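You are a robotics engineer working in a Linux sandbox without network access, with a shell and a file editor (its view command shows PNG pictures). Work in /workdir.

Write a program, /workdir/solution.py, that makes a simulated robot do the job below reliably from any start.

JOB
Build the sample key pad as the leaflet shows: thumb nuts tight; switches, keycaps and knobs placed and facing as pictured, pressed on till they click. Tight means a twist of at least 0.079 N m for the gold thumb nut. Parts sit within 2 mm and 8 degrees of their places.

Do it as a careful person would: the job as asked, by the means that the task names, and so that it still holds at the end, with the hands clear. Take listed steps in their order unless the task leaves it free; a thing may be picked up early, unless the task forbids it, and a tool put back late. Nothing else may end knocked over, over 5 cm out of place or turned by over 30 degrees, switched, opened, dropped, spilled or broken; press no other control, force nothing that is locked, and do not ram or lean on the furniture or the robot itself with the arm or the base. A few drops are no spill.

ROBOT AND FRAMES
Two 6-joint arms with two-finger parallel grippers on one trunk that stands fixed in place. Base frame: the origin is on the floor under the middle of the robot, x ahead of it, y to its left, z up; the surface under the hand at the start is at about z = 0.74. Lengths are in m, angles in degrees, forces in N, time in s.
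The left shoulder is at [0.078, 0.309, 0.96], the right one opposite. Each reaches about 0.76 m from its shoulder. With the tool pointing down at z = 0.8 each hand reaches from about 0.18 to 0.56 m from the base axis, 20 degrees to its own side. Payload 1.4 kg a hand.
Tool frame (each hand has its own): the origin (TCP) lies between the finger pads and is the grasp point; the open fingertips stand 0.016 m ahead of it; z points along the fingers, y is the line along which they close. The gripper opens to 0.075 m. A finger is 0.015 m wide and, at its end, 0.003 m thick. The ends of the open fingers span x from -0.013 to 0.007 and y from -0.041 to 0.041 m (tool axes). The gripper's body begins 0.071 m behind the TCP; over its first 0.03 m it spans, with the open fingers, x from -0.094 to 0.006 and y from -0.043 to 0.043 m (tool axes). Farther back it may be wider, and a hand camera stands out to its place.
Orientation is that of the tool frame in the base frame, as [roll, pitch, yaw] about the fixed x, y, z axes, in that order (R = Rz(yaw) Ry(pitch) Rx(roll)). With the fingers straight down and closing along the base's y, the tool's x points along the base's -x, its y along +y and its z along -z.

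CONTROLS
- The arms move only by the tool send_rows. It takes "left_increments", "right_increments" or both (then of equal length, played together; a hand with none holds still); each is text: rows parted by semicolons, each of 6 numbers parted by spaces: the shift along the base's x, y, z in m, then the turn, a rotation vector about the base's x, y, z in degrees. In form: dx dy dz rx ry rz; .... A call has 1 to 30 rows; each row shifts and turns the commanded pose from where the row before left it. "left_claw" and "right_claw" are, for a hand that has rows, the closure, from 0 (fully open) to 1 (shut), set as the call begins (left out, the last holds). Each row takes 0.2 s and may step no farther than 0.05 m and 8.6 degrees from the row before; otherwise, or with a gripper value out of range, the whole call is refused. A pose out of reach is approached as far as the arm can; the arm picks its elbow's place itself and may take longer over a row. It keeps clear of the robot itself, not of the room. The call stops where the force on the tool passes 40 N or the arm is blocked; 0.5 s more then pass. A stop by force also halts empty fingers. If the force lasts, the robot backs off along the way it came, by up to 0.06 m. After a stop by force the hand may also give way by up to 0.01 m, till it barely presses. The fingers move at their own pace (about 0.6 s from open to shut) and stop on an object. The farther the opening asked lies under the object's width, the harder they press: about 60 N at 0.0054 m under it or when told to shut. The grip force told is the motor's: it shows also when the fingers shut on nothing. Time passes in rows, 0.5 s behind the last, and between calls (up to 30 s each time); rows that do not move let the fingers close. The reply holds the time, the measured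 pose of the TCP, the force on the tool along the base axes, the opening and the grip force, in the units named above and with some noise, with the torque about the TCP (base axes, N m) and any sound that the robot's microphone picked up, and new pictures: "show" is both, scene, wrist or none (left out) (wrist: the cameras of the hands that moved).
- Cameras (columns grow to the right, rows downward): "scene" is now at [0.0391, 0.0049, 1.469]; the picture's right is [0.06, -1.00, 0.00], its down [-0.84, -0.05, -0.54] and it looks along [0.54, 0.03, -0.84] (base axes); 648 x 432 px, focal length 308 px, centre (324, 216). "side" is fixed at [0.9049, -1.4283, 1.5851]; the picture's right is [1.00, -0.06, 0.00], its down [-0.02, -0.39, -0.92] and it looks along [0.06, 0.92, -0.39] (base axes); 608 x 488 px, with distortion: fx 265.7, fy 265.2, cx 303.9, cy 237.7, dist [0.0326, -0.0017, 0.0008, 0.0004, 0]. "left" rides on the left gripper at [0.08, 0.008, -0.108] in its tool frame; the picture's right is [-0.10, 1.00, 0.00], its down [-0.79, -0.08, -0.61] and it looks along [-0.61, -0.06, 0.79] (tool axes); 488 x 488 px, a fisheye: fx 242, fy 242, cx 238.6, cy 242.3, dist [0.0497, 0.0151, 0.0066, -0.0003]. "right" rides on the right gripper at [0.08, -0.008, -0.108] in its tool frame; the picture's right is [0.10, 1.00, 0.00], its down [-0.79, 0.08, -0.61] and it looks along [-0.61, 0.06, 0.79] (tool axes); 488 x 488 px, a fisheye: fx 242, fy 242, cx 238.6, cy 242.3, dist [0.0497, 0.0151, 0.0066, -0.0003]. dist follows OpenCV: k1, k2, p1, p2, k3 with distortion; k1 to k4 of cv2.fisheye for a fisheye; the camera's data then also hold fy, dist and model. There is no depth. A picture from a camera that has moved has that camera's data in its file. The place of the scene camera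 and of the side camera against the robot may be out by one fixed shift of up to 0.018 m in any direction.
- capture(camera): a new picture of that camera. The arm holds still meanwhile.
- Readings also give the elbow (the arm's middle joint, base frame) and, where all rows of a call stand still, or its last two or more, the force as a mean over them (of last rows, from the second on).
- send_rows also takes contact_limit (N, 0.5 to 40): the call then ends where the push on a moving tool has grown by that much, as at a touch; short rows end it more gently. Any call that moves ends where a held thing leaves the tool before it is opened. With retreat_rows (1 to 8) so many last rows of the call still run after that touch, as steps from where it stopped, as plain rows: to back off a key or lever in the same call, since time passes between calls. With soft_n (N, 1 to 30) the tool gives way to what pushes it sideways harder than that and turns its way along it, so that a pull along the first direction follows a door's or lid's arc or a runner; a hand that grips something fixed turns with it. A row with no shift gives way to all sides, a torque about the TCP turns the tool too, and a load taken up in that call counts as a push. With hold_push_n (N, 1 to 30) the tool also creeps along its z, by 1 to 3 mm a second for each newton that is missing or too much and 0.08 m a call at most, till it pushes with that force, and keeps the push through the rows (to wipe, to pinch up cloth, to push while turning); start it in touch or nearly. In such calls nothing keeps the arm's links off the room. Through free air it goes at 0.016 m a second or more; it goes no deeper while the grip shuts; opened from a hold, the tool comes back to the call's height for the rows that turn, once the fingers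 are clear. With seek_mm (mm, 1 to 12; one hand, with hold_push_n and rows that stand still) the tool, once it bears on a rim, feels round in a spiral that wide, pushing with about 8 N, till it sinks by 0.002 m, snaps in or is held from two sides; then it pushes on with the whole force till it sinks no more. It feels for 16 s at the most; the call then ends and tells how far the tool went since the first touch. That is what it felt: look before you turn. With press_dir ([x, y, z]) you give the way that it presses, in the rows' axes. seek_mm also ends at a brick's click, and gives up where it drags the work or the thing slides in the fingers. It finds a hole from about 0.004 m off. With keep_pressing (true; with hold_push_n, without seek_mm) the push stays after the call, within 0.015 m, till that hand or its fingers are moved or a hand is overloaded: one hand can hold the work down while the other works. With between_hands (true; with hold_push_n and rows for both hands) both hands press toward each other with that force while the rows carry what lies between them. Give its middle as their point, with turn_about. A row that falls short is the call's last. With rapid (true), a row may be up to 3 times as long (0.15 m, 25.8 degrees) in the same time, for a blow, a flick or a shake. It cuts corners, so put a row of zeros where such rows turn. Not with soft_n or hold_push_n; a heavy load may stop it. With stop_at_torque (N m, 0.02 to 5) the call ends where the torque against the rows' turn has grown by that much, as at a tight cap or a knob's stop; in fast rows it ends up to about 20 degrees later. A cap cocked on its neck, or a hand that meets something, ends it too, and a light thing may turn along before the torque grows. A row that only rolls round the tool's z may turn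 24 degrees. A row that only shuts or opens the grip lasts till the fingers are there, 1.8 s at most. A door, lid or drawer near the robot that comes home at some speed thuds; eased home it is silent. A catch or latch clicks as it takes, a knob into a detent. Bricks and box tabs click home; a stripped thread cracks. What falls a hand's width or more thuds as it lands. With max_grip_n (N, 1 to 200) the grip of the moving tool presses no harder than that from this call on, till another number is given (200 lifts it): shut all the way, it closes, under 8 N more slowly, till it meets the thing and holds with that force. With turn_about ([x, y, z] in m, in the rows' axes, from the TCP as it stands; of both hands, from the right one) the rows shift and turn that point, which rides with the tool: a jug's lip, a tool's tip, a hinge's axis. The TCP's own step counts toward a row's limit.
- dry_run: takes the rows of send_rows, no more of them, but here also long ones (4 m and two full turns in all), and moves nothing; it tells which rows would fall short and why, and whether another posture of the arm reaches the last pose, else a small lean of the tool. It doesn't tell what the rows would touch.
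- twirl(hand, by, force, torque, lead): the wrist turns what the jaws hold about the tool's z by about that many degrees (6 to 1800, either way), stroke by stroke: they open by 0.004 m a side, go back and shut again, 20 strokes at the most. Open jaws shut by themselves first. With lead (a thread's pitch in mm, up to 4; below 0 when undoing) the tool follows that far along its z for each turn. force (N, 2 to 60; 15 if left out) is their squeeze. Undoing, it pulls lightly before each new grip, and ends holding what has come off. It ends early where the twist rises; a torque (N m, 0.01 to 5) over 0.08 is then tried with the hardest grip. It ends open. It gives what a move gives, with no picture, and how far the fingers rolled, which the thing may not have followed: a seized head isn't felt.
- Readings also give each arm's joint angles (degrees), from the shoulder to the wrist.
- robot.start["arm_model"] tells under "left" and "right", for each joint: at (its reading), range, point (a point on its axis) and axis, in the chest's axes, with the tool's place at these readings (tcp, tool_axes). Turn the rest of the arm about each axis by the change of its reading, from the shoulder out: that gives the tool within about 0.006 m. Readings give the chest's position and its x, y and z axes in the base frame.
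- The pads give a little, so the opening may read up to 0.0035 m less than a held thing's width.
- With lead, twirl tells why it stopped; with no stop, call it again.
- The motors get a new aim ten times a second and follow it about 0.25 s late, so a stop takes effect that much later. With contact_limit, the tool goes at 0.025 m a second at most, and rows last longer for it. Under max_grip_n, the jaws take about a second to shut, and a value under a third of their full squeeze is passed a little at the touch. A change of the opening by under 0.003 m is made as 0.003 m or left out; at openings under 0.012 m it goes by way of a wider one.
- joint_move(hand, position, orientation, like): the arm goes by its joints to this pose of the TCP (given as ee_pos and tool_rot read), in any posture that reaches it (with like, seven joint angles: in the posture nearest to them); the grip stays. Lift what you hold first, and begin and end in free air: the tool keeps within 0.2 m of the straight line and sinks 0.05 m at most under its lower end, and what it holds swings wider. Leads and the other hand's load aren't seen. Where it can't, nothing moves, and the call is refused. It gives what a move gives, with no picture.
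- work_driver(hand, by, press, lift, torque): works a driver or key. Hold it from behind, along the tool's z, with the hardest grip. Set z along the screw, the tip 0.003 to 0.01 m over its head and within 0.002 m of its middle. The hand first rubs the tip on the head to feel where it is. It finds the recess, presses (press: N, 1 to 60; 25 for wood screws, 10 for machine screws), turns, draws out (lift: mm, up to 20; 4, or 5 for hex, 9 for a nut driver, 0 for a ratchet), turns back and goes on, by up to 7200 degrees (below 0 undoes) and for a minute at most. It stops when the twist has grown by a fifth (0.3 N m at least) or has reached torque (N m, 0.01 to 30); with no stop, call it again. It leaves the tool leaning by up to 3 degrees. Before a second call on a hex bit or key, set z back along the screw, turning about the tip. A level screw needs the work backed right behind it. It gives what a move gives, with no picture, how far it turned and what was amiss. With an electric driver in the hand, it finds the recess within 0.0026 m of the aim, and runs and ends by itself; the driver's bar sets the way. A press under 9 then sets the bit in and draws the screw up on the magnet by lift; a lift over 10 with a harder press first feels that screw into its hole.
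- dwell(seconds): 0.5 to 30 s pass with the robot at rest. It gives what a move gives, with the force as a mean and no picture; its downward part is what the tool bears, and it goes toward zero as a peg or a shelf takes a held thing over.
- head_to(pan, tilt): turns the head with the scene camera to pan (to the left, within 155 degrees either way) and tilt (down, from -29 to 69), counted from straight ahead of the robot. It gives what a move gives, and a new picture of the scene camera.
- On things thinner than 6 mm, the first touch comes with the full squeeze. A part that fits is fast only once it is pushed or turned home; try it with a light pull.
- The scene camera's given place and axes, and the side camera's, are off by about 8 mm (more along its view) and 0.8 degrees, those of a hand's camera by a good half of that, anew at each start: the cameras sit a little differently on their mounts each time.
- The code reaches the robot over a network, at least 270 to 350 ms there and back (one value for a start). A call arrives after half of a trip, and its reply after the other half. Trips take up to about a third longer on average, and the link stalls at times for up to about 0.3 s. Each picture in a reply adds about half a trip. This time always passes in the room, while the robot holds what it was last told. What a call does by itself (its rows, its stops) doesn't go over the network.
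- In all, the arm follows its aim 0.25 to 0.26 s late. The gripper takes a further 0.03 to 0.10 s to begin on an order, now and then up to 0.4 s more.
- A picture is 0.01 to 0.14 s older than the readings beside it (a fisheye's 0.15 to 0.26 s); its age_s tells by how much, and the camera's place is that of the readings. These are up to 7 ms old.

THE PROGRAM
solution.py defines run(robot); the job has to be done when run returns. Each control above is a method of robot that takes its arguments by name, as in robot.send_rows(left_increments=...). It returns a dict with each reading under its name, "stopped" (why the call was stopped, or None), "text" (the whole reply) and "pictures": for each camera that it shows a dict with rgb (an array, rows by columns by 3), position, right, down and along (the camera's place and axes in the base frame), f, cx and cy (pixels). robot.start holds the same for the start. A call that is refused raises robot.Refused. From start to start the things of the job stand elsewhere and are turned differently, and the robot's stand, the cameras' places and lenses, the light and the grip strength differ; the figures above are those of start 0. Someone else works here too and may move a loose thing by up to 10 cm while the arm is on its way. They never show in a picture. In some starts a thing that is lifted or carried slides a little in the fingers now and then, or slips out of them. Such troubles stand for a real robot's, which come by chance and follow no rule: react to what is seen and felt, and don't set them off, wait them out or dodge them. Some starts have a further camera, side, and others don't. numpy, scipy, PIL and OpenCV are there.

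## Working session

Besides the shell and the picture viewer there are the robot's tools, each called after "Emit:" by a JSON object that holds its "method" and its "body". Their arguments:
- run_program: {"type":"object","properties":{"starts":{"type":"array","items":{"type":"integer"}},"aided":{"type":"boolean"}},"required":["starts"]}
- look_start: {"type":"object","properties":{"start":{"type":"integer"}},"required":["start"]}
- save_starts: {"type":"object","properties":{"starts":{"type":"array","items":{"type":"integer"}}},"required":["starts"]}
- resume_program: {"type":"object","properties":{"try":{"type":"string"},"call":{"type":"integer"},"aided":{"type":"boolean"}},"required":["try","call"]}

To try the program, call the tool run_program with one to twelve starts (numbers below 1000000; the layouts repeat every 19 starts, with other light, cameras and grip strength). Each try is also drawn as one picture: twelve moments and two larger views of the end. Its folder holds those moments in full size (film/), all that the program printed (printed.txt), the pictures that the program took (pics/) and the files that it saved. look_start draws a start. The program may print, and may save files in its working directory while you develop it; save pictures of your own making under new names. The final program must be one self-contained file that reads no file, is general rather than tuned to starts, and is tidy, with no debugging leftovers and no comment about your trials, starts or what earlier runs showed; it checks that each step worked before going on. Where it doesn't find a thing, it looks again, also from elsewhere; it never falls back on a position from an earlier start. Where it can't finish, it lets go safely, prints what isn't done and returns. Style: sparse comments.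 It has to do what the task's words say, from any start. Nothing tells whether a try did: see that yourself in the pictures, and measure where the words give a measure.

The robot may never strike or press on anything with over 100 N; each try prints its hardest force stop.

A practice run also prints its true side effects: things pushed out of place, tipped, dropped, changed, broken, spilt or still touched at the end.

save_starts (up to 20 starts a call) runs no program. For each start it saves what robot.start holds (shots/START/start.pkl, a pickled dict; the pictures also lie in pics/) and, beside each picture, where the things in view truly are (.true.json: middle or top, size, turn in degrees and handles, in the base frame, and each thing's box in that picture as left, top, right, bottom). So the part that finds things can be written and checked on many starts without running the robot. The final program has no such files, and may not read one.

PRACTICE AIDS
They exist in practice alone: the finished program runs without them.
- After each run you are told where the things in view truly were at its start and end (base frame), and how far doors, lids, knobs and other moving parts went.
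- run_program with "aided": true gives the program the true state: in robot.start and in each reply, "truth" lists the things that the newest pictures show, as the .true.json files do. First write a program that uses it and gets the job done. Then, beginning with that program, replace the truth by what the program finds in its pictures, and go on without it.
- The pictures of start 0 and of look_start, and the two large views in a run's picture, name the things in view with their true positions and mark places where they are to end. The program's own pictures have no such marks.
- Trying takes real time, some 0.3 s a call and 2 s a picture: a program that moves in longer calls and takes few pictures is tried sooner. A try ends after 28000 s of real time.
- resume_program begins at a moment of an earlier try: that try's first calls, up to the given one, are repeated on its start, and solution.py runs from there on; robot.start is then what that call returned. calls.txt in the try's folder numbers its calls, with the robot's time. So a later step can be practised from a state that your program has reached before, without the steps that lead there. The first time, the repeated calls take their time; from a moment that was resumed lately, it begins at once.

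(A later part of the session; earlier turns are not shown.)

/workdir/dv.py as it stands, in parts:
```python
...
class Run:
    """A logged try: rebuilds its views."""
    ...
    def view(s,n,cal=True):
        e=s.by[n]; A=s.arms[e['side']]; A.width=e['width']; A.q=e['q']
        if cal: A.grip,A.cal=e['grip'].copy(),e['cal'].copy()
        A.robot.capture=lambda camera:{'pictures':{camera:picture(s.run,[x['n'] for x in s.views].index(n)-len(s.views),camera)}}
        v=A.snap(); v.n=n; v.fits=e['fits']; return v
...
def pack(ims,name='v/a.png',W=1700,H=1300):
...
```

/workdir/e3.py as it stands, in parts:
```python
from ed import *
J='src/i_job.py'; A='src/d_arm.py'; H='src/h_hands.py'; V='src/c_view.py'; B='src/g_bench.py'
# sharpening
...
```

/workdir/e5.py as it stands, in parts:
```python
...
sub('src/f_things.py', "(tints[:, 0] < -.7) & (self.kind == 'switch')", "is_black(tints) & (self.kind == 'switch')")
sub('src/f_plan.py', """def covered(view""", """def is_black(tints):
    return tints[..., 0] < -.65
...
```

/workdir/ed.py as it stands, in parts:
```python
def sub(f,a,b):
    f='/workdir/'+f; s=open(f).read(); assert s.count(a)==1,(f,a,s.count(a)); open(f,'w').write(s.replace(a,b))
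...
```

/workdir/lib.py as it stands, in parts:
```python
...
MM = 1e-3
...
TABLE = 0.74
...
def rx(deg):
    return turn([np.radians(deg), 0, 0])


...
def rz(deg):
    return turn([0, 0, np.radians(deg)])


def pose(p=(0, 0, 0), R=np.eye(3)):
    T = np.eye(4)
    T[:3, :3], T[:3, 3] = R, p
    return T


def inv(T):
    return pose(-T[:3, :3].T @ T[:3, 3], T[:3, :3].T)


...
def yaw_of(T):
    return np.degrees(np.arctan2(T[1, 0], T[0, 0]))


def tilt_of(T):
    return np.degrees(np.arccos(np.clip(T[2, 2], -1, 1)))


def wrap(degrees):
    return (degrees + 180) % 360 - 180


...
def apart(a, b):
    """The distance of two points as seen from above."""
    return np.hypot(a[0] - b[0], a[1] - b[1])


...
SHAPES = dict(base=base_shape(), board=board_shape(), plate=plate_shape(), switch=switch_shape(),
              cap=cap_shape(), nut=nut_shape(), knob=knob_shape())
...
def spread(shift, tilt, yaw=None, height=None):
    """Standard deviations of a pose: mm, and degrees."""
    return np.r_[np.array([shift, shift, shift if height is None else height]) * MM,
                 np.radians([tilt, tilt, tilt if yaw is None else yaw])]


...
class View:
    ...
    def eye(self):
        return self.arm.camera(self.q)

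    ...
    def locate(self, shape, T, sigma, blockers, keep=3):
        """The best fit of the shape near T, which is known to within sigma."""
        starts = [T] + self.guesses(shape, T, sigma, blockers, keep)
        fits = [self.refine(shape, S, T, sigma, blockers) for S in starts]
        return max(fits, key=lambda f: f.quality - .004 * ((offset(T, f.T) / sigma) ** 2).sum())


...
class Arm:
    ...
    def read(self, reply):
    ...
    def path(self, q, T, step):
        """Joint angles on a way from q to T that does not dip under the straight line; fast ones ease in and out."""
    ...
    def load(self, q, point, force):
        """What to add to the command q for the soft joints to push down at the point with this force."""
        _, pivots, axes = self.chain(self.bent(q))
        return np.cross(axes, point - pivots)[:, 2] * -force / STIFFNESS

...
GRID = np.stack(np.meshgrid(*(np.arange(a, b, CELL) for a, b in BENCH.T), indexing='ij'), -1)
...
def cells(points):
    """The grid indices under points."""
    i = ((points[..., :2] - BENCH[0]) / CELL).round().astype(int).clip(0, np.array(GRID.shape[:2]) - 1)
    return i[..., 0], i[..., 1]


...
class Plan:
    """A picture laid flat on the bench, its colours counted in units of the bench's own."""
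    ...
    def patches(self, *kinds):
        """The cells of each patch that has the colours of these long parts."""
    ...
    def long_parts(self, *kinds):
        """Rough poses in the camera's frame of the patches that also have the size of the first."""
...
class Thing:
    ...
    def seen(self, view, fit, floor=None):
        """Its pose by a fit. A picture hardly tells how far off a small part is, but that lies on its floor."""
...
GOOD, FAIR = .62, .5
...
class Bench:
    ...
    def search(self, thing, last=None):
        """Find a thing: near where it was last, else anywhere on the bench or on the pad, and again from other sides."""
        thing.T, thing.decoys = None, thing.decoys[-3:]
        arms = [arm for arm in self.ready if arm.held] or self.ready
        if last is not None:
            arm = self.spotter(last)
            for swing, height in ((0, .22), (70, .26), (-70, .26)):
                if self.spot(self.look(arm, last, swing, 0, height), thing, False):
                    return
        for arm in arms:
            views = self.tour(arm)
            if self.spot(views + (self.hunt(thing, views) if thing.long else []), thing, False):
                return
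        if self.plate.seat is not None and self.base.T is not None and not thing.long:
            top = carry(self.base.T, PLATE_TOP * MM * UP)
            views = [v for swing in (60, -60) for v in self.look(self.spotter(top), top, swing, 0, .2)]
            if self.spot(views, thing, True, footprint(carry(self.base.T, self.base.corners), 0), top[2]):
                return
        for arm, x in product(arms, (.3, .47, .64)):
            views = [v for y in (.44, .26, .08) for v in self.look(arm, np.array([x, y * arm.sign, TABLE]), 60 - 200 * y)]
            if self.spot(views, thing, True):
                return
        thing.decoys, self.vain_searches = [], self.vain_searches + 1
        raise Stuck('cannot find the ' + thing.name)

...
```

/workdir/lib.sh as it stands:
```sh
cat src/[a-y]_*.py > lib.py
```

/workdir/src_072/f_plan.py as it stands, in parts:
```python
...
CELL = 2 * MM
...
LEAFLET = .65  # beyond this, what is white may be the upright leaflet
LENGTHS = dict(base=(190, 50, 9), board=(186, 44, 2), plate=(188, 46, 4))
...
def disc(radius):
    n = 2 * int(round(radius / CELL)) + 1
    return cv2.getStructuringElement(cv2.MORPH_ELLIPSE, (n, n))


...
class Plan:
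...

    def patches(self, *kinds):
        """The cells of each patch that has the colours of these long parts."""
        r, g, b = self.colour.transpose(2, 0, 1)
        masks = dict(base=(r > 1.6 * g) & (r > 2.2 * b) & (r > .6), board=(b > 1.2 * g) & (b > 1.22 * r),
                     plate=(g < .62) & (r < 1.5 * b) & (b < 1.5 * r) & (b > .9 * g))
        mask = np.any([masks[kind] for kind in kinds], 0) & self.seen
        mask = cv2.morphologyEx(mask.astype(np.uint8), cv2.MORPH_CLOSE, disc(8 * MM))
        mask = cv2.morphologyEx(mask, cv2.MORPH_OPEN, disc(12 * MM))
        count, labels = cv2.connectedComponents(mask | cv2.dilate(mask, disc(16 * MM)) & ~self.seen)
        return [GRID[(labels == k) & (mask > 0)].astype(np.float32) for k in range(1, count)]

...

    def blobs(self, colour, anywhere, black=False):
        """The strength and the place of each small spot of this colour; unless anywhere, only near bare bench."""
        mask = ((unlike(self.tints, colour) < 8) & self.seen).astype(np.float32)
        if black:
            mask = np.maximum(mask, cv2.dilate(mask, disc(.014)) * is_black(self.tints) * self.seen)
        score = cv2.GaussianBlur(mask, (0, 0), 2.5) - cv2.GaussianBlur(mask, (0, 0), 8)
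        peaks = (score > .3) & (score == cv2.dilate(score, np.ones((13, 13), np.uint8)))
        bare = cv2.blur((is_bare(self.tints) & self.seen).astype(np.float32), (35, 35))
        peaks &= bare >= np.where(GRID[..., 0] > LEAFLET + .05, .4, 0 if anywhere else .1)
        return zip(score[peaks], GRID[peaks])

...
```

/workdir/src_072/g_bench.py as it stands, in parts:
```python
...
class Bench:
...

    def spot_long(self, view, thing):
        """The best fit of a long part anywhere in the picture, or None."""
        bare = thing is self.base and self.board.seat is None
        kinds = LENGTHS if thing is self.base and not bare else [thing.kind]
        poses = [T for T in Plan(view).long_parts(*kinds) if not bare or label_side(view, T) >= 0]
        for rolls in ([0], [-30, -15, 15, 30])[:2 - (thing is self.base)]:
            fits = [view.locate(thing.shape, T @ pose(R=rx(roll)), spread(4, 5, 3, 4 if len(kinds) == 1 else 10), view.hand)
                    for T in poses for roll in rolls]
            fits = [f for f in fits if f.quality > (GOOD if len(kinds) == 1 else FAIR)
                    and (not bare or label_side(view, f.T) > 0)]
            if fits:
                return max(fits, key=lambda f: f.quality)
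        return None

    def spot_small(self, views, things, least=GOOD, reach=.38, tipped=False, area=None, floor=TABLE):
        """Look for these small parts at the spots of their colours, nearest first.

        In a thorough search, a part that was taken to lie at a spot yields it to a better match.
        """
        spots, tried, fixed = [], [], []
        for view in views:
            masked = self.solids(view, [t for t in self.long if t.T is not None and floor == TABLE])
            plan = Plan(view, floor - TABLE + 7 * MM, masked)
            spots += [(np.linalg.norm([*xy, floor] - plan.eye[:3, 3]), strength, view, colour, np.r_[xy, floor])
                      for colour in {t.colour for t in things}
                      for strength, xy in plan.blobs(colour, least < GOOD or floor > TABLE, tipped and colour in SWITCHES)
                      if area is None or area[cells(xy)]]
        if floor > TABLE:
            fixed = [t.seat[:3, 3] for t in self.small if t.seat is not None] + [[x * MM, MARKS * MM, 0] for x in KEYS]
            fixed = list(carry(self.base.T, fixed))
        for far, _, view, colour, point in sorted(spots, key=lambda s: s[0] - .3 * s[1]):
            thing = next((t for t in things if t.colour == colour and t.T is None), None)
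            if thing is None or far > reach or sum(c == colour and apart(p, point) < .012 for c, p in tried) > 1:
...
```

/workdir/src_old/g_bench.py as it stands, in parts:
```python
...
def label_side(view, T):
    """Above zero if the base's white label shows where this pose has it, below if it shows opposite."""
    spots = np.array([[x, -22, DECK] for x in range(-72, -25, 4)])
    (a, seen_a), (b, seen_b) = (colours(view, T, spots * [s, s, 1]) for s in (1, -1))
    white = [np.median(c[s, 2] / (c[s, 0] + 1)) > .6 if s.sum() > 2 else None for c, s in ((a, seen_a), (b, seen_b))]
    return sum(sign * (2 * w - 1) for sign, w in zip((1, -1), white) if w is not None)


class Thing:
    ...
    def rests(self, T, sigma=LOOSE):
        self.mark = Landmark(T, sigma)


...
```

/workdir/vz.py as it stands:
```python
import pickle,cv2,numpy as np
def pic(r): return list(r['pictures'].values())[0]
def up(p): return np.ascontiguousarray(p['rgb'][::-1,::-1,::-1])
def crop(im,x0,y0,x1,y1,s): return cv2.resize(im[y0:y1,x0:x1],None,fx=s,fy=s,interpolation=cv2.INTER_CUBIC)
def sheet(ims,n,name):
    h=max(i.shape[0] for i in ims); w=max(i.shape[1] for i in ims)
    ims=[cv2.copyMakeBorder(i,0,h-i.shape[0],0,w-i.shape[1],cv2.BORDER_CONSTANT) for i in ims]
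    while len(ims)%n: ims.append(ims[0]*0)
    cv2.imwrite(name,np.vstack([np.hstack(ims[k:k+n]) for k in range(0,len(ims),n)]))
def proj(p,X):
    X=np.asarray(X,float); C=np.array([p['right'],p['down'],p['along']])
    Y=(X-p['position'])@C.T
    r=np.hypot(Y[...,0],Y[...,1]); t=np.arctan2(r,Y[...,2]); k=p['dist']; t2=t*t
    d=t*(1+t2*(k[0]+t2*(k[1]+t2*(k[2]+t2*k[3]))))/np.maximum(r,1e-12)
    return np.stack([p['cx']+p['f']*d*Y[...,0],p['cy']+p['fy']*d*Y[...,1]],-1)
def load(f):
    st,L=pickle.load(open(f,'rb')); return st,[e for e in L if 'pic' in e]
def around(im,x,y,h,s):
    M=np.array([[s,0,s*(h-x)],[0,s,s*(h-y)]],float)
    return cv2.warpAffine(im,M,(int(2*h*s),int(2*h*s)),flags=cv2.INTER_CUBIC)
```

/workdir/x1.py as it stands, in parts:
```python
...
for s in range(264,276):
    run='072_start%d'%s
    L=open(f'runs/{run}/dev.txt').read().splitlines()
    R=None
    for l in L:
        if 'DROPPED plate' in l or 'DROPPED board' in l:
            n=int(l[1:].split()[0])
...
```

View /workdir/v/a.png

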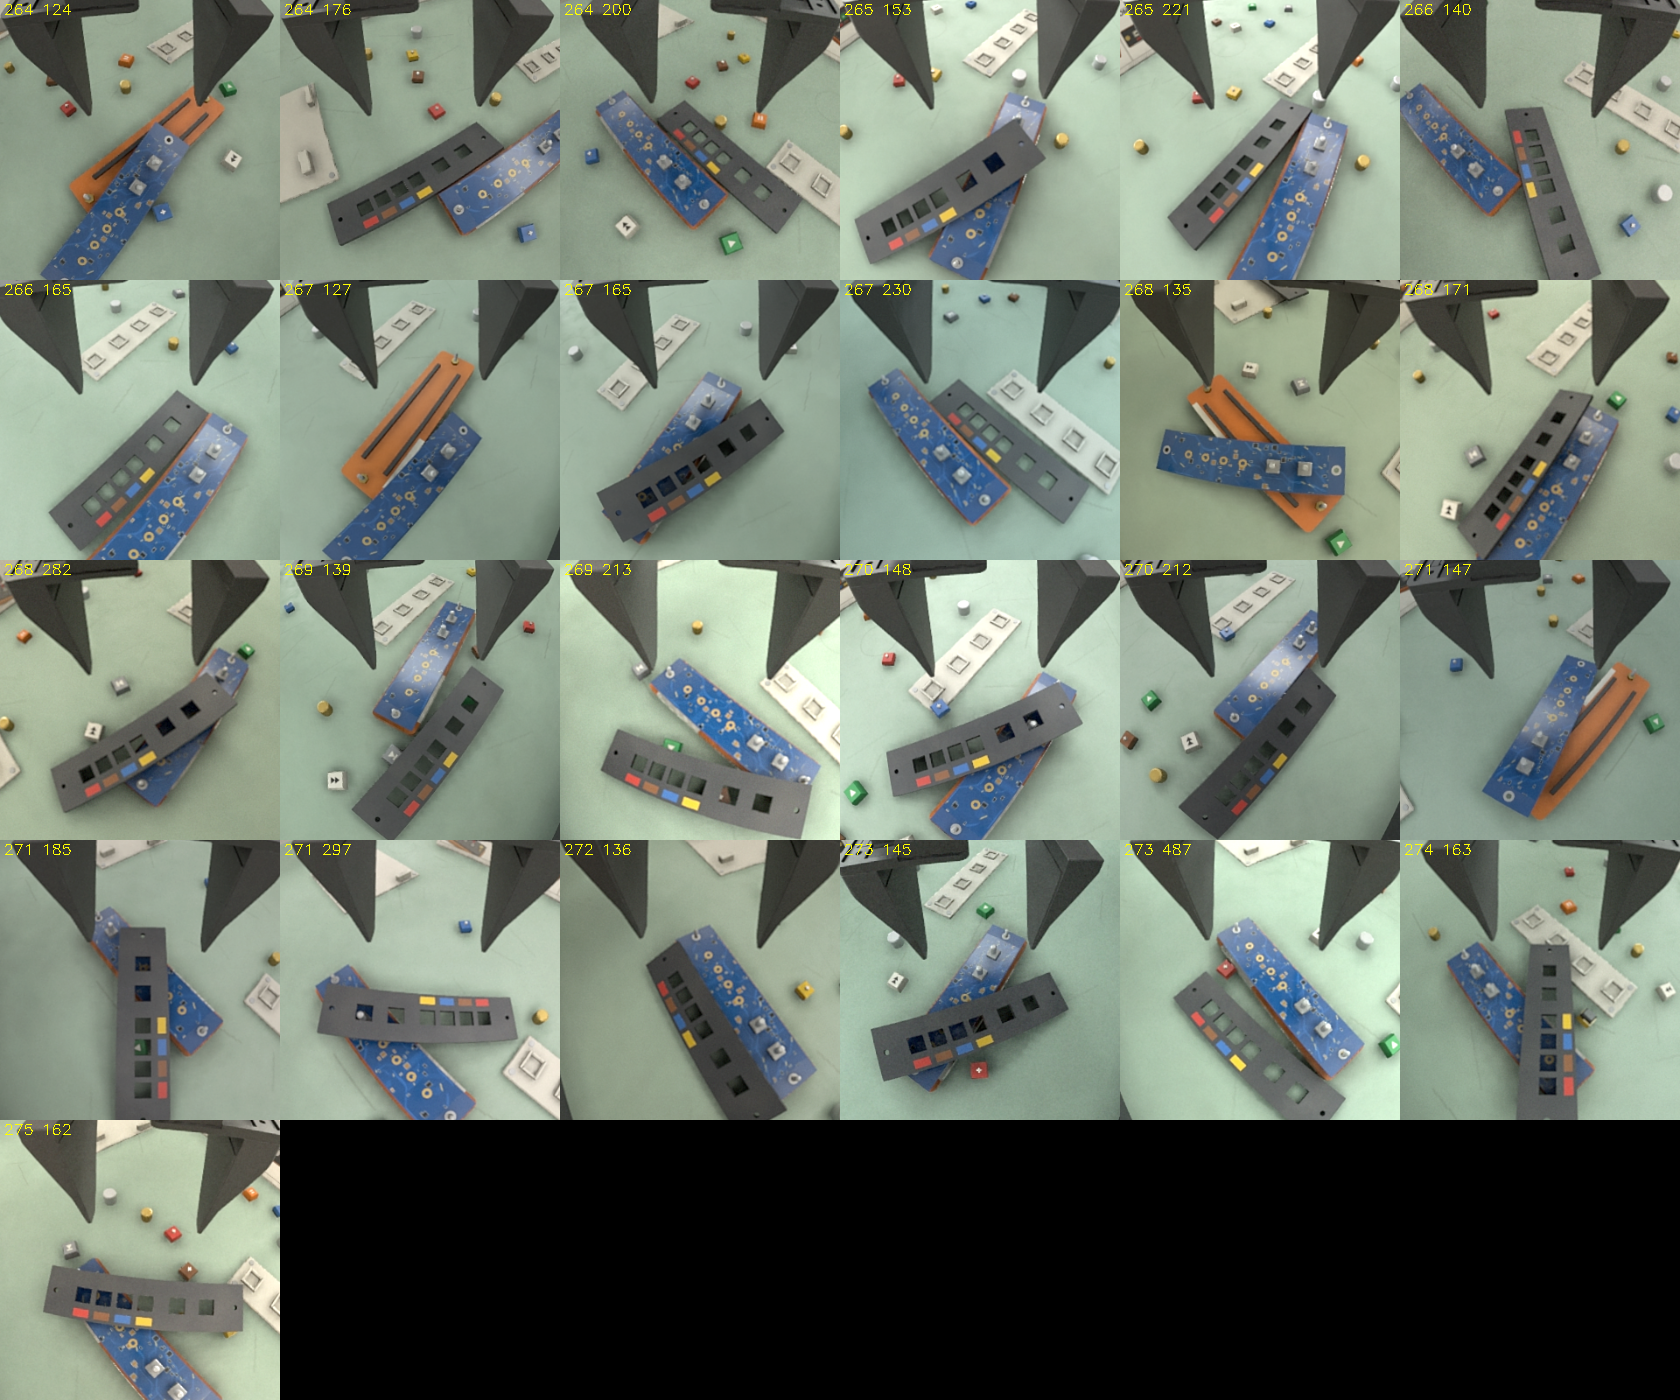

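```bash
cd /workdir; export OMP_NUM_THREADS=1 OPENBLAS_NUM_THREADS=1; cat > x2.py <<'EOF'
import re,sys,pickle,ast
from dv import *
# dataset: first three looks after each drop, with the truth
D=[]
for s in range(264,276):
    run='072_start%d'%s
    L=open(f'runs/{run}/dev.txt').read().splitlines()
    R=None
    for i,l in enumerate(L):
        if 'DROPPED plate' in l or 'DROPPED board' in l:
            n=int(l[1:].split()[0]); kind=l.split()[3]
            R=R or Run(run)
            end=next((int(x[1:].split()[0]) for x in L[i:] if 'found' in x or 'cannot find' in x),n+30)
            ns=[e['n'] for e in R.views if n<e['n']<=min(end,n+22)]
            ns=[k for k in ns if k+1 not in ns][:3]
            tr=ast.literal_eval(l[l.index('[(['):l.index(')]')+2])[0]
            D+=[(run,k,kind,tr) for k in ns]
pickle.dump(D,open('drops.pkl','wb'))
ims=[];Rs={}
for run,k,kind,tr in D:
    if kind!='plate': continue
    R=Rs.setdefault(run,None) or Run(run); Rs[run]=R
    v=R.view(k); p=Plan(v); ps=p.patches(kind)
    im=(p.colour*130*p.seen[...,None]).clip(0,255).astype(np.uint8)[...,::-1].copy()
    sizes=[]
    for c in ps:
        if len(c)>100:
            m=np.zeros(GRID.shape[:2],np.uint8); m[cells(c)]=1
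            cv2.drawContours(im,cv2.findContours(m,0,1)[0],-1,(255,0,255),1); sizes.append(np.round(np.array(cv2.minAreaRect(c)[1])*1000))
    i,j=cells(np.array(tr[0])); 
    im=cv2.copyMakeBorder(im,70,70,70,70,0)[i:i+140,j:j+140]
    im=cv2.resize(im,(210,210)); cv2.putText(im,'%s %d n%d'%(run[-3:],k,len(list(p.long_parts(kind)))),(3,14),0,.5,(0,255,255),1); ims.append(im)
pack(ims,W=1680,H=1400); print(len(D),len(ims))
EOF
python3 x2.py
```

```text
55 51
```

View /workdir/v/a.png

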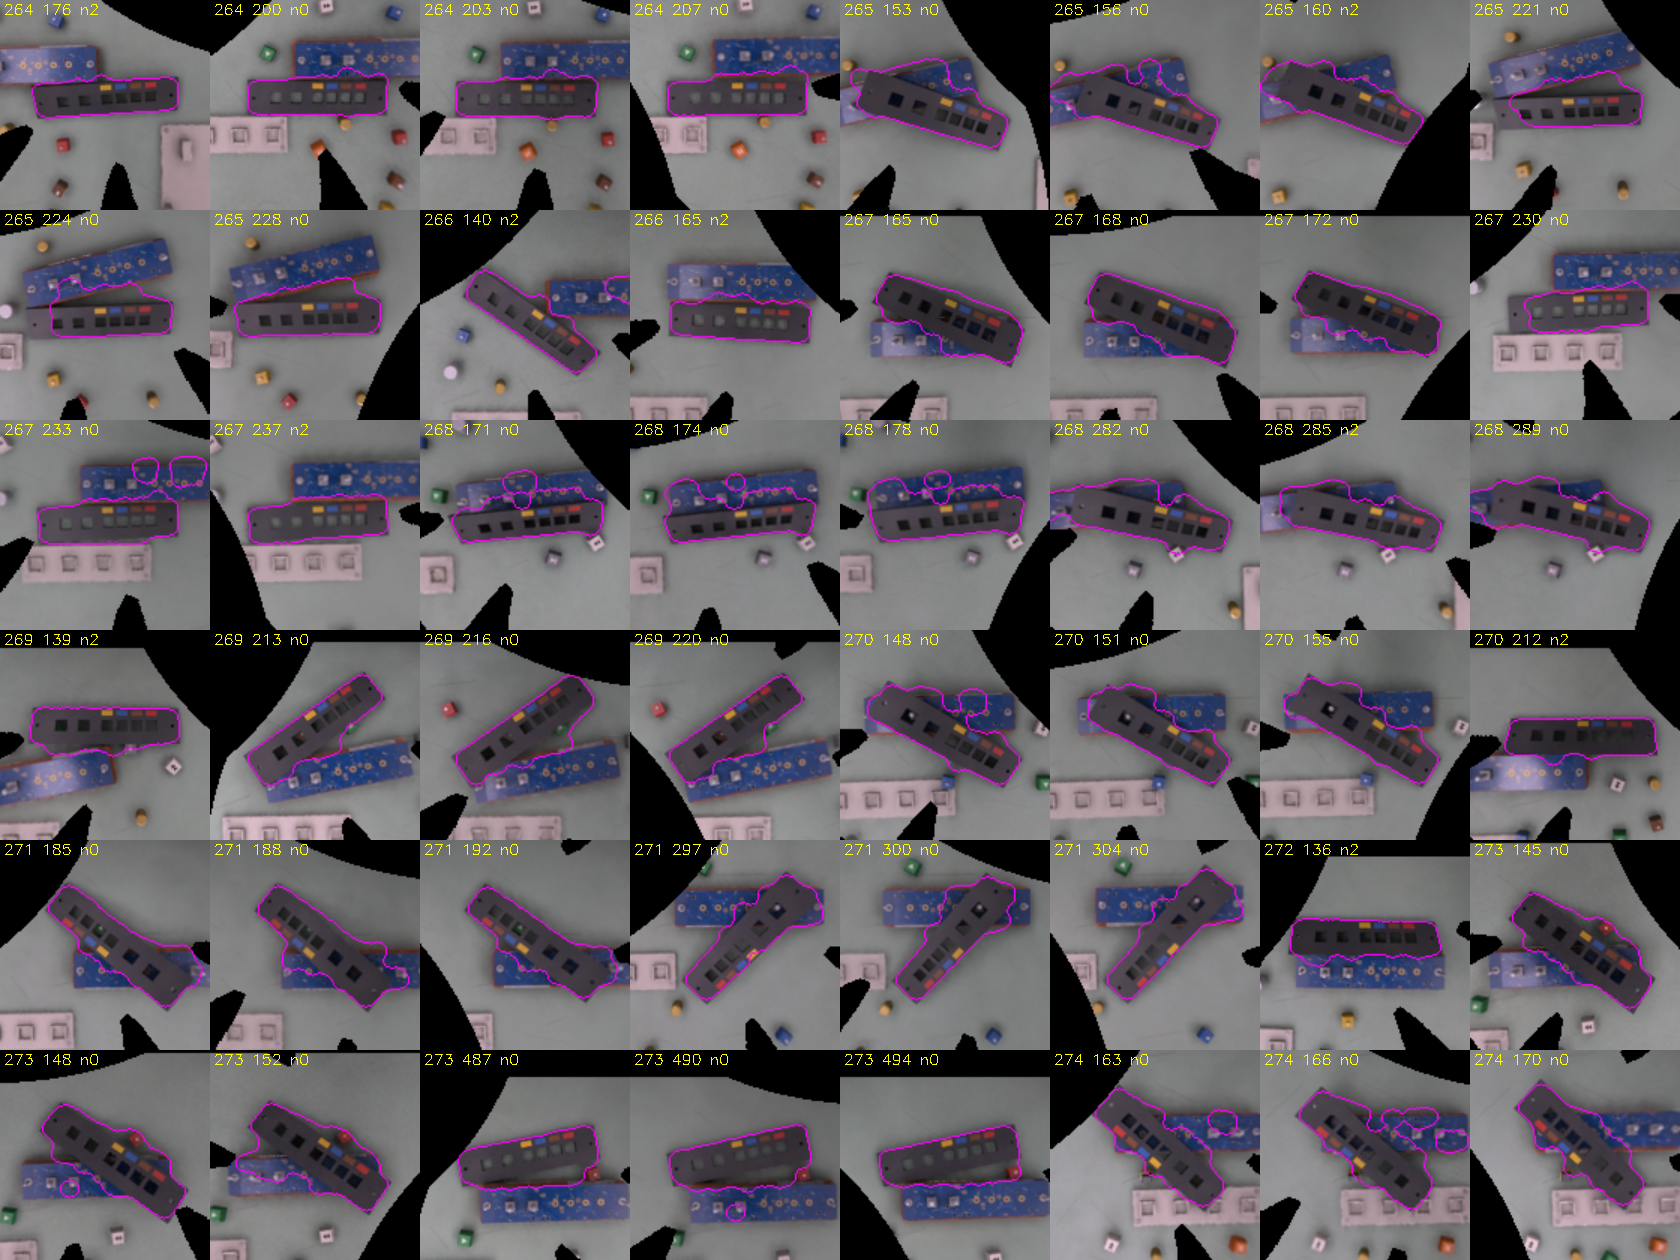

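```bash
cd /workdir; export OMP_NUM_THREADS=1 OPENBLAS_NUM_THREADS=1; cat > x3.py <<'EOF'
from ed import *
sub('src/f_plan.py','''    def patches(self, *kinds):
        """The cells of each patch that has the colours of these long parts."""
        r, g, b = self.colour.transpose(2, 0, 1)
        masks = dict(base=(r > 1.6 * g) & (r > 2.2 * b) & (r > .6), board=(b > 1.2 * g) & (b > 1.22 * r),
                     plate=(g < .62) & (r < 1.5 * b) & (b < 1.5 * r) & (b > .9 * g))
        mask = np.any([masks[kind] for kind in kinds], 0) & self.seen
        mask = cv2.morphologyEx(mask.astype(np.uint8), cv2.MORPH_CLOSE, disc(8 * MM))
''','''    def coloured(self, *kinds):
        """The cells that have the colours of these long parts."""
        r, g, b = self.colour.transpose(2, 0, 1)
        masks = dict(base=(r > 1.6 * g) & (r > 2.2 * b) & (r > .6), board=(b > 1.2 * g) & (b > 1.22 * r),
                     plate=(g < .62) & (r < 1.5 * b) & (b < 1.5 * r) & (b > .9 * g))
        return np.uint8(np.any([masks[kind] for kind in kinds], 0) & self.seen)

    def patches(self, *kinds):
        mask = cv2.morphologyEx(self.coloured(*kinds), cv2.MORPH_CLOSE, disc(8 * MM))
''')
sub('src/f_plan.py','''    def blobs(self''','''    def slabs(self, *kinds):
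        """Rough poses of the rectangles of the first one's size that their colours fill best, whatever they touch."""
        length, width, top = np.array(LENGTHS[kinds[0]]) * MM
        mask, size = np.float32(self.coloured(*kinds)), np.array([length, width]) / CELL
        steps, found = np.stack(np.meshgrid(*[np.arange(-.16, .16, CELL)] * 2), -1), []
        for patch, yaw in product([p for p in self.patches(*kinds) if len(p) > 1200], range(0, 180, 3)):
            points = patch.mean(0) + steps @ rz(yaw)[:2, :2].T
            inner, outer = (cv2.blur(mask[cells(points)], tuple((size + rim).astype(int))) for rim in (0, 6))
            score = inner - .75 * outer
            if points.reshape(-1, 2)[score.argmax(), 0] < LEAFLET:
                found.append((score.max(), np.r_[points.reshape(-1, 2)[score.argmax()], self.level - top], yaw))
        while found:
            _, middle, yaw = max(found, key=lambda f: f[0])
            found = [f for f in found if apart(f[1], middle) > .06]
            for half in (0, 180):
                yield inv(self.eye) @ pose(middle, rz(yaw + half))

    def blobs(self''')
EOF
python3 x3.py; sh lib.sh; cat > x4.py <<'EOF'
import pickle,time
from dv import *
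D=pickle.load(open('drops.pkl','rb')); Rs={}; ims=[]; ok=0
def lying(view,kind):
    best=None
    for h in (5,22):
        for T in Plan(view,h*MM).slabs(kind):
            for roll in (0,-20,20):
                f=view.locate(SHAPES[kind],T@pose(R=rx(roll)),spread(4,7,3,7),view.hand)
                if best is None or f.quality>best.quality: best=f
        if best and best.quality>GOOD: break
    return best
for run,k,kind,tr in D:
    R=Rs.get(run) or Run(run); Rs[run]=R
    v=R.view(k); t=time.time(); f=lying(v,kind)
    if f is None: print(run,k,'none'); continue
    T=v.eye@f.T; ok+=f.quality>GOOD
    print(run[-3:],k,kind,'q %.2f'%f.quality,((T[:3,3]-tr[0])/MM).round(),'yaw %d tilt %d/%d'%(wrap(yaw_of(T)-tr[1]),tilt_of(T),tr[2]),'%.1fs'%(time.time()-t))
print(ok,len(D))
EOF
python3 x4.py
```

```text
264 124 board q 0.83 [-7.  1. -9.] yaw 0 tilt 16/17 0.9s
264 176 plate q 0.90 [-11.   2.  -3.] yaw 0 tilt 16/16 0.8s
264 200 plate q 0.69 [-9.  2. -3.] yaw 0 tilt 1/0 0.6s
264 203 plate q 0.63 [-7. -0. -3.] yaw 0 tilt 1/0 0.6s
264 207 plate q 0.71 [-9.  2. -3.] yaw 0 tilt 1/0 0.6s
265 153 plate q 0.90 [ 6. -7. -2.] yaw -1 tilt 12/12 0.8s
265 156 plate q 0.85 [ 5. -6. -2.] yaw -1 tilt 12/12 0.8s
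265 160 plate q 0.85 [ 4. -8. -2.] yaw -1 tilt 12/12 1.8s
265 221 plate q 0.93 [ 5. -7. -3.] yaw 0 tilt 16/16 0.6s
265 224 plate q 0.90 [ 5. -7. -3.] yaw 0 tilt 16/16 0.5s
265 228 plate q 0.79 [ 2. -8. -3.] yaw -1 tilt 16/16 0.6s
266 140 plate q 0.84 [ 9.  6. -4.] yaw 0 tilt 16/16 0.6s
266 165 plate q 0.76 [ 9.  4. -2.] yaw 0 tilt 0/0 0.8s
267 127 board q 0.84 [-2.  3. -9.] yaw 1 tilt 16/18 0.9s
267 165 plate q 0.88 [-2.  3. -3.] yaw 1 tilt 13/14 1.3s
267 168 plate q 0.80 [-2.  3. -3.] yaw 1 tilt 13/14 0.8s
267 172 plate q 0.80 [-4.  2. -3.] yaw 1 tilt 12/14 0.6s
267 230 plate q 0.68 [-4.  4. -3.] yaw 0 tilt 0/0 0.8s
267 233 plate q 0.64 [-3.  2. -3.] yaw 0 tilt 0/0 0.6s
267 237 plate q 0.64 [-4.  3. -3.] yaw 0 tilt 1/0 1.1s
268 135 board q 0.86 [ -5.   4. -10.] yaw 1 tilt 10/11 1.2s
268 171 plate q 0.88 [-8.  5. -1.] yaw 0 tilt 30/29 0.8s
268 174 plate q 0.87 [-8.  5.  0.] yaw 1 tilt 30/29 1.1s
268 178 plate q 0.82 [-10.   4.  -0.] yaw 0 tilt 30/29 1.0s
268 282 plate q 0.76 [-10.   4.  -1.] yaw 1 tilt 15/15 1.8s
268 285 plate q 0.71 [-9.  5. -1.] yaw 1 tilt 15/15 1.1s
268 289 plate q 0.83 [-10.   4.  -2.] yaw 0 tilt 15/15 1.9s
269 139 plate q 0.90 [-13.   2.   0.] yaw 1 tilt 10/11 0.8s
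269 213 plate q 0.92 [-13.   2.  -3.] yaw 1 tilt 8/9 0.5s
269 216 plate q 0.86 [-11.   2.  -2.] yaw 1 tilt 8/9 0.6s
269 220 plate q 0.81 [-12.   1.  -2.] yaw 1 tilt 8/9 0.6s
270 148 plate q 0.92 [ 2. 10. -1.] yaw 1 tilt 13/12 1.2s
270 151 plate q 0.88 [ 2.  9. -0.] yaw 1 tilt 13/12 1.0s
270 155 plate q 0.89 [ 1.  8. -1.] yaw 0 tilt 13/12 1.0s
270 212 plate q 0.70 [1. 8. 0.] yaw 1 tilt 22/23 1.0s
271 147 board q 0.78 [-9.  9. -8.] yaw 0 tilt 10/10 1.1s
271 185 plate q 0.84 [-7.  7. -2.] yaw 1 tilt 11/12 0.8s
271 188 plate q 0.83 [-5.  6. -2.] yaw 1 tilt 11/12 0.8s
271 192 plate q 0.87 [-6.  6. -2.] yaw 1 tilt 11/12 1.0s
271 297 plate q 0.80 [-6.  7. -2.] yaw 0 tilt 13/12 0.8s
271 300 plate q 0.90 [-6.  7. -2.] yaw 0 tilt 12/12 0.6s
271 304 plate q 0.83 [-7.  8. -3.] yaw 0 tilt 12/12 0.8s
272 136 plate q 0.74 [-10.  -3.  -2.] yaw -1 tilt 23/25 0.8s
273 145 plate q 0.86 [-1.  7.  1.] yaw 1 tilt 11/12 1.4s
273 148 plate q 0.80 [-0.  5.  1.] yaw 1 tilt 11/12 1.4s
273 152 plate q 0.81 [-1.  5.  2.] yaw 1 tilt 10/12 0.6s
273 487 plate q 0.79 [ 2.  4. -2.] yaw 1 tilt 0/0 0.6s
273 490 plate q 0.73 [ 2.  5. -2.] yaw 1 tilt 1/0 0.6s
273 494 plate q 0.71 [ 1.  5. -2.] yaw 1 tilt 1/0 0.6s
274 163 plate q 0.81 [-7.  9. -3.] yaw 1 tilt 9/8 0.6s
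274 166 plate q 0.79 [-8.  7. -3.] yaw 1 tilt 9/8 0.6s
274 170 plate q 0.78 [-8.  8. -3.] yaw 2 tilt 8/8 0.6s
275 162 plate q 0.86 [-18.  10.  -2.] yaw 1 tilt 11/12 1.0s
275 165 plate q 0.86 [-16.   8.  -3.] yaw 1 tilt 11/12 0.8s
275 169 plate q 0.80 [-17.   9.  -2.] yaw 1 tilt 10/12 0.6s
55 55
```

```bash
cd /workdir; export OMP_NUM_THREADS=1 OPENBLAS_NUM_THREADS=1; cat > x3.py <<'EOF'
from ed import *
sub('src/g_bench.py','''    def spot_long(self, view, thing):
        """The best fit of a long part anywhere in the picture, or None."""
''','''    def spot_long(self, view, thing, crowded=False):
        """The best fit of a long part anywhere in the picture, or None. A crowded one may lie on or against others."""
''')
sub('src/g_bench.py','''        poses = [T for T in Plan(view).long_parts(*kinds) if not bare or label_side(view, T) >= 0]
        for rolls in ([0], [-30, -15, 15, 30])[:2 - (thing is self.base)]:
            fits = [view.locate(thing.shape, T @ pose(R=rx(roll)), spread(4, 5, 3, 4 if len(kinds) == 1 else 10), view.hand)
                    for T in poses for roll in rolls]
''','''        poses = [T for level in (.005, .022) for T in Plan(view, level).slabs(*kinds)] if crowded else \\
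            Plan(view).long_parts(*kinds)
        poses = [T for T in poses if not bare or label_side(view, T) >= 0]
        sigma = spread(4, 7 if crowded else 5, 3, 10 if len(kinds) > 1 else 7 if crowded else 4)
        for rolls in ([0], [-30, -15, 15, 30])[:2 - (thing is self.base)]:
            fits = [view.locate(thing.shape, T @ pose(R=rx(roll)), sigma, view.hand) for T in poses for roll in rolls]
''')
sub('src/g_bench.py','''        for view in views:
            fit = thing.long and self.spot_long(view, thing)
            if fit:
                thing.rests(view.eye @ fit.T)
''','''        for crowded in (False, True):
            fits = [(self.spot_long(view, thing, crowded), view) for view in views if thing.long and thing.T is None]
            for fit, view in sorted((f for f in fits if f[0]), key=lambda f: f[0].quality):
                if -.02 < (view.eye @ fit.T)[2, 3] - TABLE < .05:
                    thing.rests(view.eye @ fit.T)
''')
EOF
python3 x3.py; sh lib.sh; grep -n "" runs/072_start272/dev.txt | sed -n 50,85p | cut -c1-260; cat > x5.py <<'EOF'
import sys,pickle
from dv import *
run,a,b=sys.argv[1],int(sys.argv[2]),int(sys.argv[3])
R=Run(run)
for n,name,kw,r in R.log:
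    if a<=n<=b:
        s='left' if 'left_increments' in kw or kw.get('hand')=='left' or kw.get('camera')=='left' else 'right'
        print(n,name,s,r.get(s+'_ee_pos'),r.get(s+'_tool_rot'),r.get(s+'_ft_force'),r.get('stopped'),r.get(s+'_joint angles'))
EOF
python3 x5.py 072_start272 163 177
```

```text
50:[176 349s]   STUCK the left arm was stopped on its way
51:[176 349s] === STEP plate None 0
52:[176 349s]   SEARCH plate
53:[215 411s]   found plate [ 0.27 -0.01  0.75] tilt 23 [([0.278, -0.008, 0.752], -89.0, 25)]
54:[215 411s] plan NONE plate [ 0.27 -0.01  0.75] tilt 23
55:[215 411s]   STUCK no hand can get at the plate
56:[215 411s] === STEP plate None 0
57:[215 411s]   SEARCH plate
58:[259 488s]   found plate [ 0.27 -0.01  0.75] tilt 24 [([0.278, -0.008, 0.752], -89.0, 25)]
59:[259 488s] plan NONE plate [ 0.27 -0.01  0.75] tilt 24
60:[259 488s]   STUCK no hand can get at the plate
61:[259 488s] === STEP plate None 0
62:[259 488s]   SEARCH plate
63:[295 549s]   found plate [ 0.27 -0.01  0.75] tilt 22 [([0.278, -0.008, 0.752], -89.0, 25)]
64:[295 549s] plan NONE plate [ 0.27 -0.01  0.75] tilt 22
65:[295 549s]   STUCK no hand can get at the plate
66:[295 549s] === STEP plate None 0
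67:[295 549s]   SEARCH plate
68:[334 617s]   found plate [ 0.27 -0.01  0.75] tilt 23 [([0.278, -0.008, 0.752], -89.0, 25)]
69:[334 617s] plan NONE plate [ 0.27 -0.01  0.75] tilt 23
70:[334 617s]   STUCK no hand can get at the plate
71:[334 617s] === STEP plate None 0
72:[334 617s]   SEARCH plate
73:[377 694s]   found plate [ 0.27 -0.01  0.75] tilt 23 [([0.278, -0.008, 0.752], -89.0, 25)]
74:[377 694s] plan NONE plate [ 0.27 -0.01  0.75] tilt 23
75:[377 694s]   STUCK no hand can get at the plate
76:[377 694s] CASE long FAILED [([0.319, 0.0, 0.755], -89.0, 0)] [([0.319, 0.0, 0.766], -89.0, 0)] [([0.278, -0.008, 0.752], -89.0, 25)]
77:[377 694s] plan blue switch tilt 0 right at [491. -34. 761.] swing 97 tilt 0 clash 0 direct
78:[380 711s]   confirm blue switch True pics 1 q 0.52 moved [ 2.4 -2.2  0.9 -0.   0.2 -1.7]
79:[382 715s]     try q 0.62 arm [-1.1  1.3  5.5] fit [-0.4 -0.7 -0.3]
80:[384 718s]     try q 0.63 arm [2.  0.6 1.7] fit [-1.2  1.2 -0.9]
81:[386 721s]     try q 0.58 arm [-3.3 -2.  -3.1] fit [-0.4  0.6 -0.7]
82:[388 724s]     try q 0.67 arm [ 0.5  0.7 -0.5] fit [-0.5  0.  -1.2]
83:[388 724s]   grip miss [ 0.5  0.1 -0.6] q 0.67 floor -3.0 tip 3.0
84:[391 728s]     held q ['0.69', '0.70'] [-0.   1.2 -0.2  0.7  0.1  0. ]
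85:[391 728s]   grip True w 14.5 off [-0.6 -0.   0.7 -0.1 -0.8 -0. ]
163 capture left None None None None None
164 capture left None None None None None
165 send_rows left [0.2921, -0.0474, 0.8965] [178.3, 0.6, 128.5] [-0.7, 0.7, 0.6] None [56.4, 45.2, 0.0, 60.5, 73.8, 91.7, 4.9]
166 capture left None None None None None
167 capture left None None None None None
168 send_rows left [0.5826, 0.018, 0.9398] [144.4, 20.6, 90.5] [0.7, -1.5, 0.4] None [33.0, 45.3, 0.0, 60.0, 34.4, 94.8, -51.5]
169 capture left None None None None None
170 capture left None None None None None
171 send_rows left [0.5048, 0.5135, 0.9335] [-165.8, 17.3, -155.1] [2.8, -2.4, 1.2] stopped in row 28 (left hand): the arm was blocked (hand on something outside); the commanded pose is now the measured one [-30.4, 49.5, 0.0, 45.2, 69.5, 74.2, -5.5]
172 joint_move left [0.5056, 0.5118, 0.9335] [-165.9, 17.3, -155.3] [1.8, 0.4, -0.3] None [-30.2, 49.4, 0.0, 45.2, 69.5, 74.4, -5.4]
173 send_rows left [0.4936, 0.51, 0.9341] [-164.5, 14.9, -153.7] [-0.5, -3.2, -0.4] stopped in row 12 (left hand): the arm was blocked (hand on something outside); the commanded pose is now the measured one [-31.1, 48.6, 0.0, 46.7, 71.2, 73.3, -4.9]
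174 joint_move left [0.494, 0.508, 0.9341] [-164.5, 14.9, -153.9] [2.3, 1.5, 0.4] None [-30.9, 48.5, 0.0, 46.8, 71.1, 73.4, -4.8]
175 send_rows left [0.4861, 0.507, 0.935] [-162.7, 12.9, -152.6] [1.6, -2.3, 0.2] stopped in row 16 (left hand): the arm was blocked (hand on something outside); the commanded pose is now the measured one [-31.8, 48.7, 0.0, 46.4, 73.4, 71.8, -4.5]
176 joint_move left [0.487, 0.5039, 0.9334] [-162.9, 12.7, -153.0] [0.3, -0.6, 0.5] None [-31.4, 48.6, 0.0, 46.9, 73.1, 71.9, -4.5]
177 send_rows left [0.3984, 0.3276, 0.91] [178.6, 0.3, -174.7] [1.6, 1.1, 0.0] None [-4.1, 25.8, 0.0, 88.7, 65.3, 91.4, 1.2]
```

```bash
cd /workdir; export OMP_NUM_THREADS=1 OPENBLAS_NUM_THREADS=1; python3 x5.py 072_start273 178 184; python3 x5.py 072_start273 447 451;  python3 x5.py 072_start273 522 528; cat > x6.py <<'EOF'
import cv2,glob,numpy as np,os
fs=sorted(glob.glob('runs/072_start272/film/*'));print([os.path.basename(f) for f in fs]); print([os.path.basename(f) for f in glob.glob('runs/072_start272/pics/000*png')], os.listdir('runs/072_start272'))
ims=[cv2.imread(f) for f in glob.glob('runs/072_start272/pics/000*png')]
from dv import pack,Run
R=Run('072_start272')
ims+=[R.view(n).rgb[::-1,::-1,::-1] for n in (170,179)]
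pack(ims)
EOF
python3 x6.py
```

```text
178 send_rows left [0.3052, -0.0073, 0.891] [178.2, 0.8, 77.4] [0.4, -2.1, 0.6] None [56.3, 33.7, 0.0, 80.9, 63.5, 90.6, -46.3]
179 capture left None None None None None
180 capture left None None None None None
181 send_rows left [0.4848, 0.5253, 0.9201] [-170.0, 11.1, -150.4] [6.1, -21.8, 3.4] None [-31.3, 52.7, 0.0, 41.5, 75.1, 79.7, -1.7]
182 send_rows left [0.4876, 0.5112, 0.9264] [-164.0, 10.6, -151.4] [-0.4, -4.1, -1.4] stopped in row 3 (left hand): the arm was blocked (hand on something outside); the commanded pose is now the measured one [-31.6, 53.1, 0.0, 40.2, 77.1, 73.4, -3.1]
183 joint_move left [0.4888, 0.5094, 0.9233] [-163.7, 10.4, -151.6] [2.2, 1.1, 0.7] None [-31.5, 53.0, 0.0, 41.0, 76.5, 73.2, -3.2]
184 send_rows left [0.4861, 0.5212, 0.9217] [-164.9, 10.4, -148.8] [8.1, -24.5, 1.4] None [-32.6, 53.4, 0.0, 40.6, 76.0, 74.7, -1.4]
447 capture left None None None None None
448 capture left None None None None None
449 send_rows left [0.487, 0.5241, 0.9225] [-169.6, 10.9, -149.7] [7.6, -20.0, 6.2] None [-31.2, 53.7, 0.0, 39.2, 76.4, 79.4, -0.9]
450 send_rows left [0.4889, 0.511, 0.9261] [-164.6, 10.6, -150.9] [-2.0, -3.7, -1.0] stopped in row 3 (left hand): the arm was blocked (hand on something outside); the commanded pose is now the measured one [-31.4, 53.0, 0.0, 40.3, 76.8, 74.2, -2.4]
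451 joint_move left [0.4886, 0.5095, 0.9229] [-164.6, 10.3, -151.0] [2.3, 1.9, -0.7] None [-31.3, 52.8, 0.0, 41.3, 76.2, 74.2, -2.3]
522 capture left None None None None None
523 send_rows left [0.4866, 0.5264, 0.9076] [179.5, 10.8, -154.3] [-2.6, -1.3, -0.8] None [-27.7, 53.1, 0.0, 43.1, 73.0, 90.2, -1.9]
524 send_rows left [0.4931, 0.5117, 0.9235] [-164.3, 11.3, -151.6] [-1.6, -4.3, -1.6] stopped in row 7 (left hand): the arm was blocked (hand on something outside); the commanded pose is now the measured one [-31.3, 53.5, 0.0, 39.9, 76.0, 73.8, -3.0]
525 joint_move left [0.4938, 0.5102, 0.9218] [-164.6, 11.3, -152.0] [1.3, 0.5, 0.9] None [-31.0, 53.6, 0.0, 40.2, 75.8, 74.0, -3.0]
526 send_rows left [0.492, 0.5102, 0.9231] [-162.6, 10.9, -151.3] [-2.0, -4.7, -1.9] stopped in row 11 (left hand): the arm was blocked (hand on something outside); the commanded pose is now the measured one [-31.8, 53.6, 0.0, 40.2, 76.2, 72.1, -3.1]
527 joint_move left [0.4943, 0.5086, 0.9222] [-162.7, 11.2, -151.7] [0.3, 0.6, 0.0] None [-31.4, 53.6, 0.0, 40.5, 75.7, 72.2, -3.2]
528 send_rows left [0.4873, 0.5204, 0.9222] [-164.7, 10.1, -148.5] [8.3, -22.6, 0.4] None [-32.5, 54.2, 0.0, 38.9, 77.0, 74.5, -1.1]
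['00_0s.png', '01_42s.png', '02_74s.png', '03_122s.png', '04_186s.png', '05_240s.png', '06_340s.png', '07_423s.png', '08_589s.png', '09_829s.png', '10_921s.png', '11_1026s.png']
['000_scene.png', '000_left.png', '000_right.png', '000_side.png'] ['film', 'dev.txt', 'calls.txt', 'solution.py', 'sent.pkl', 'printed.txt', 'pics', 'log.pkl', 'film.png']
```

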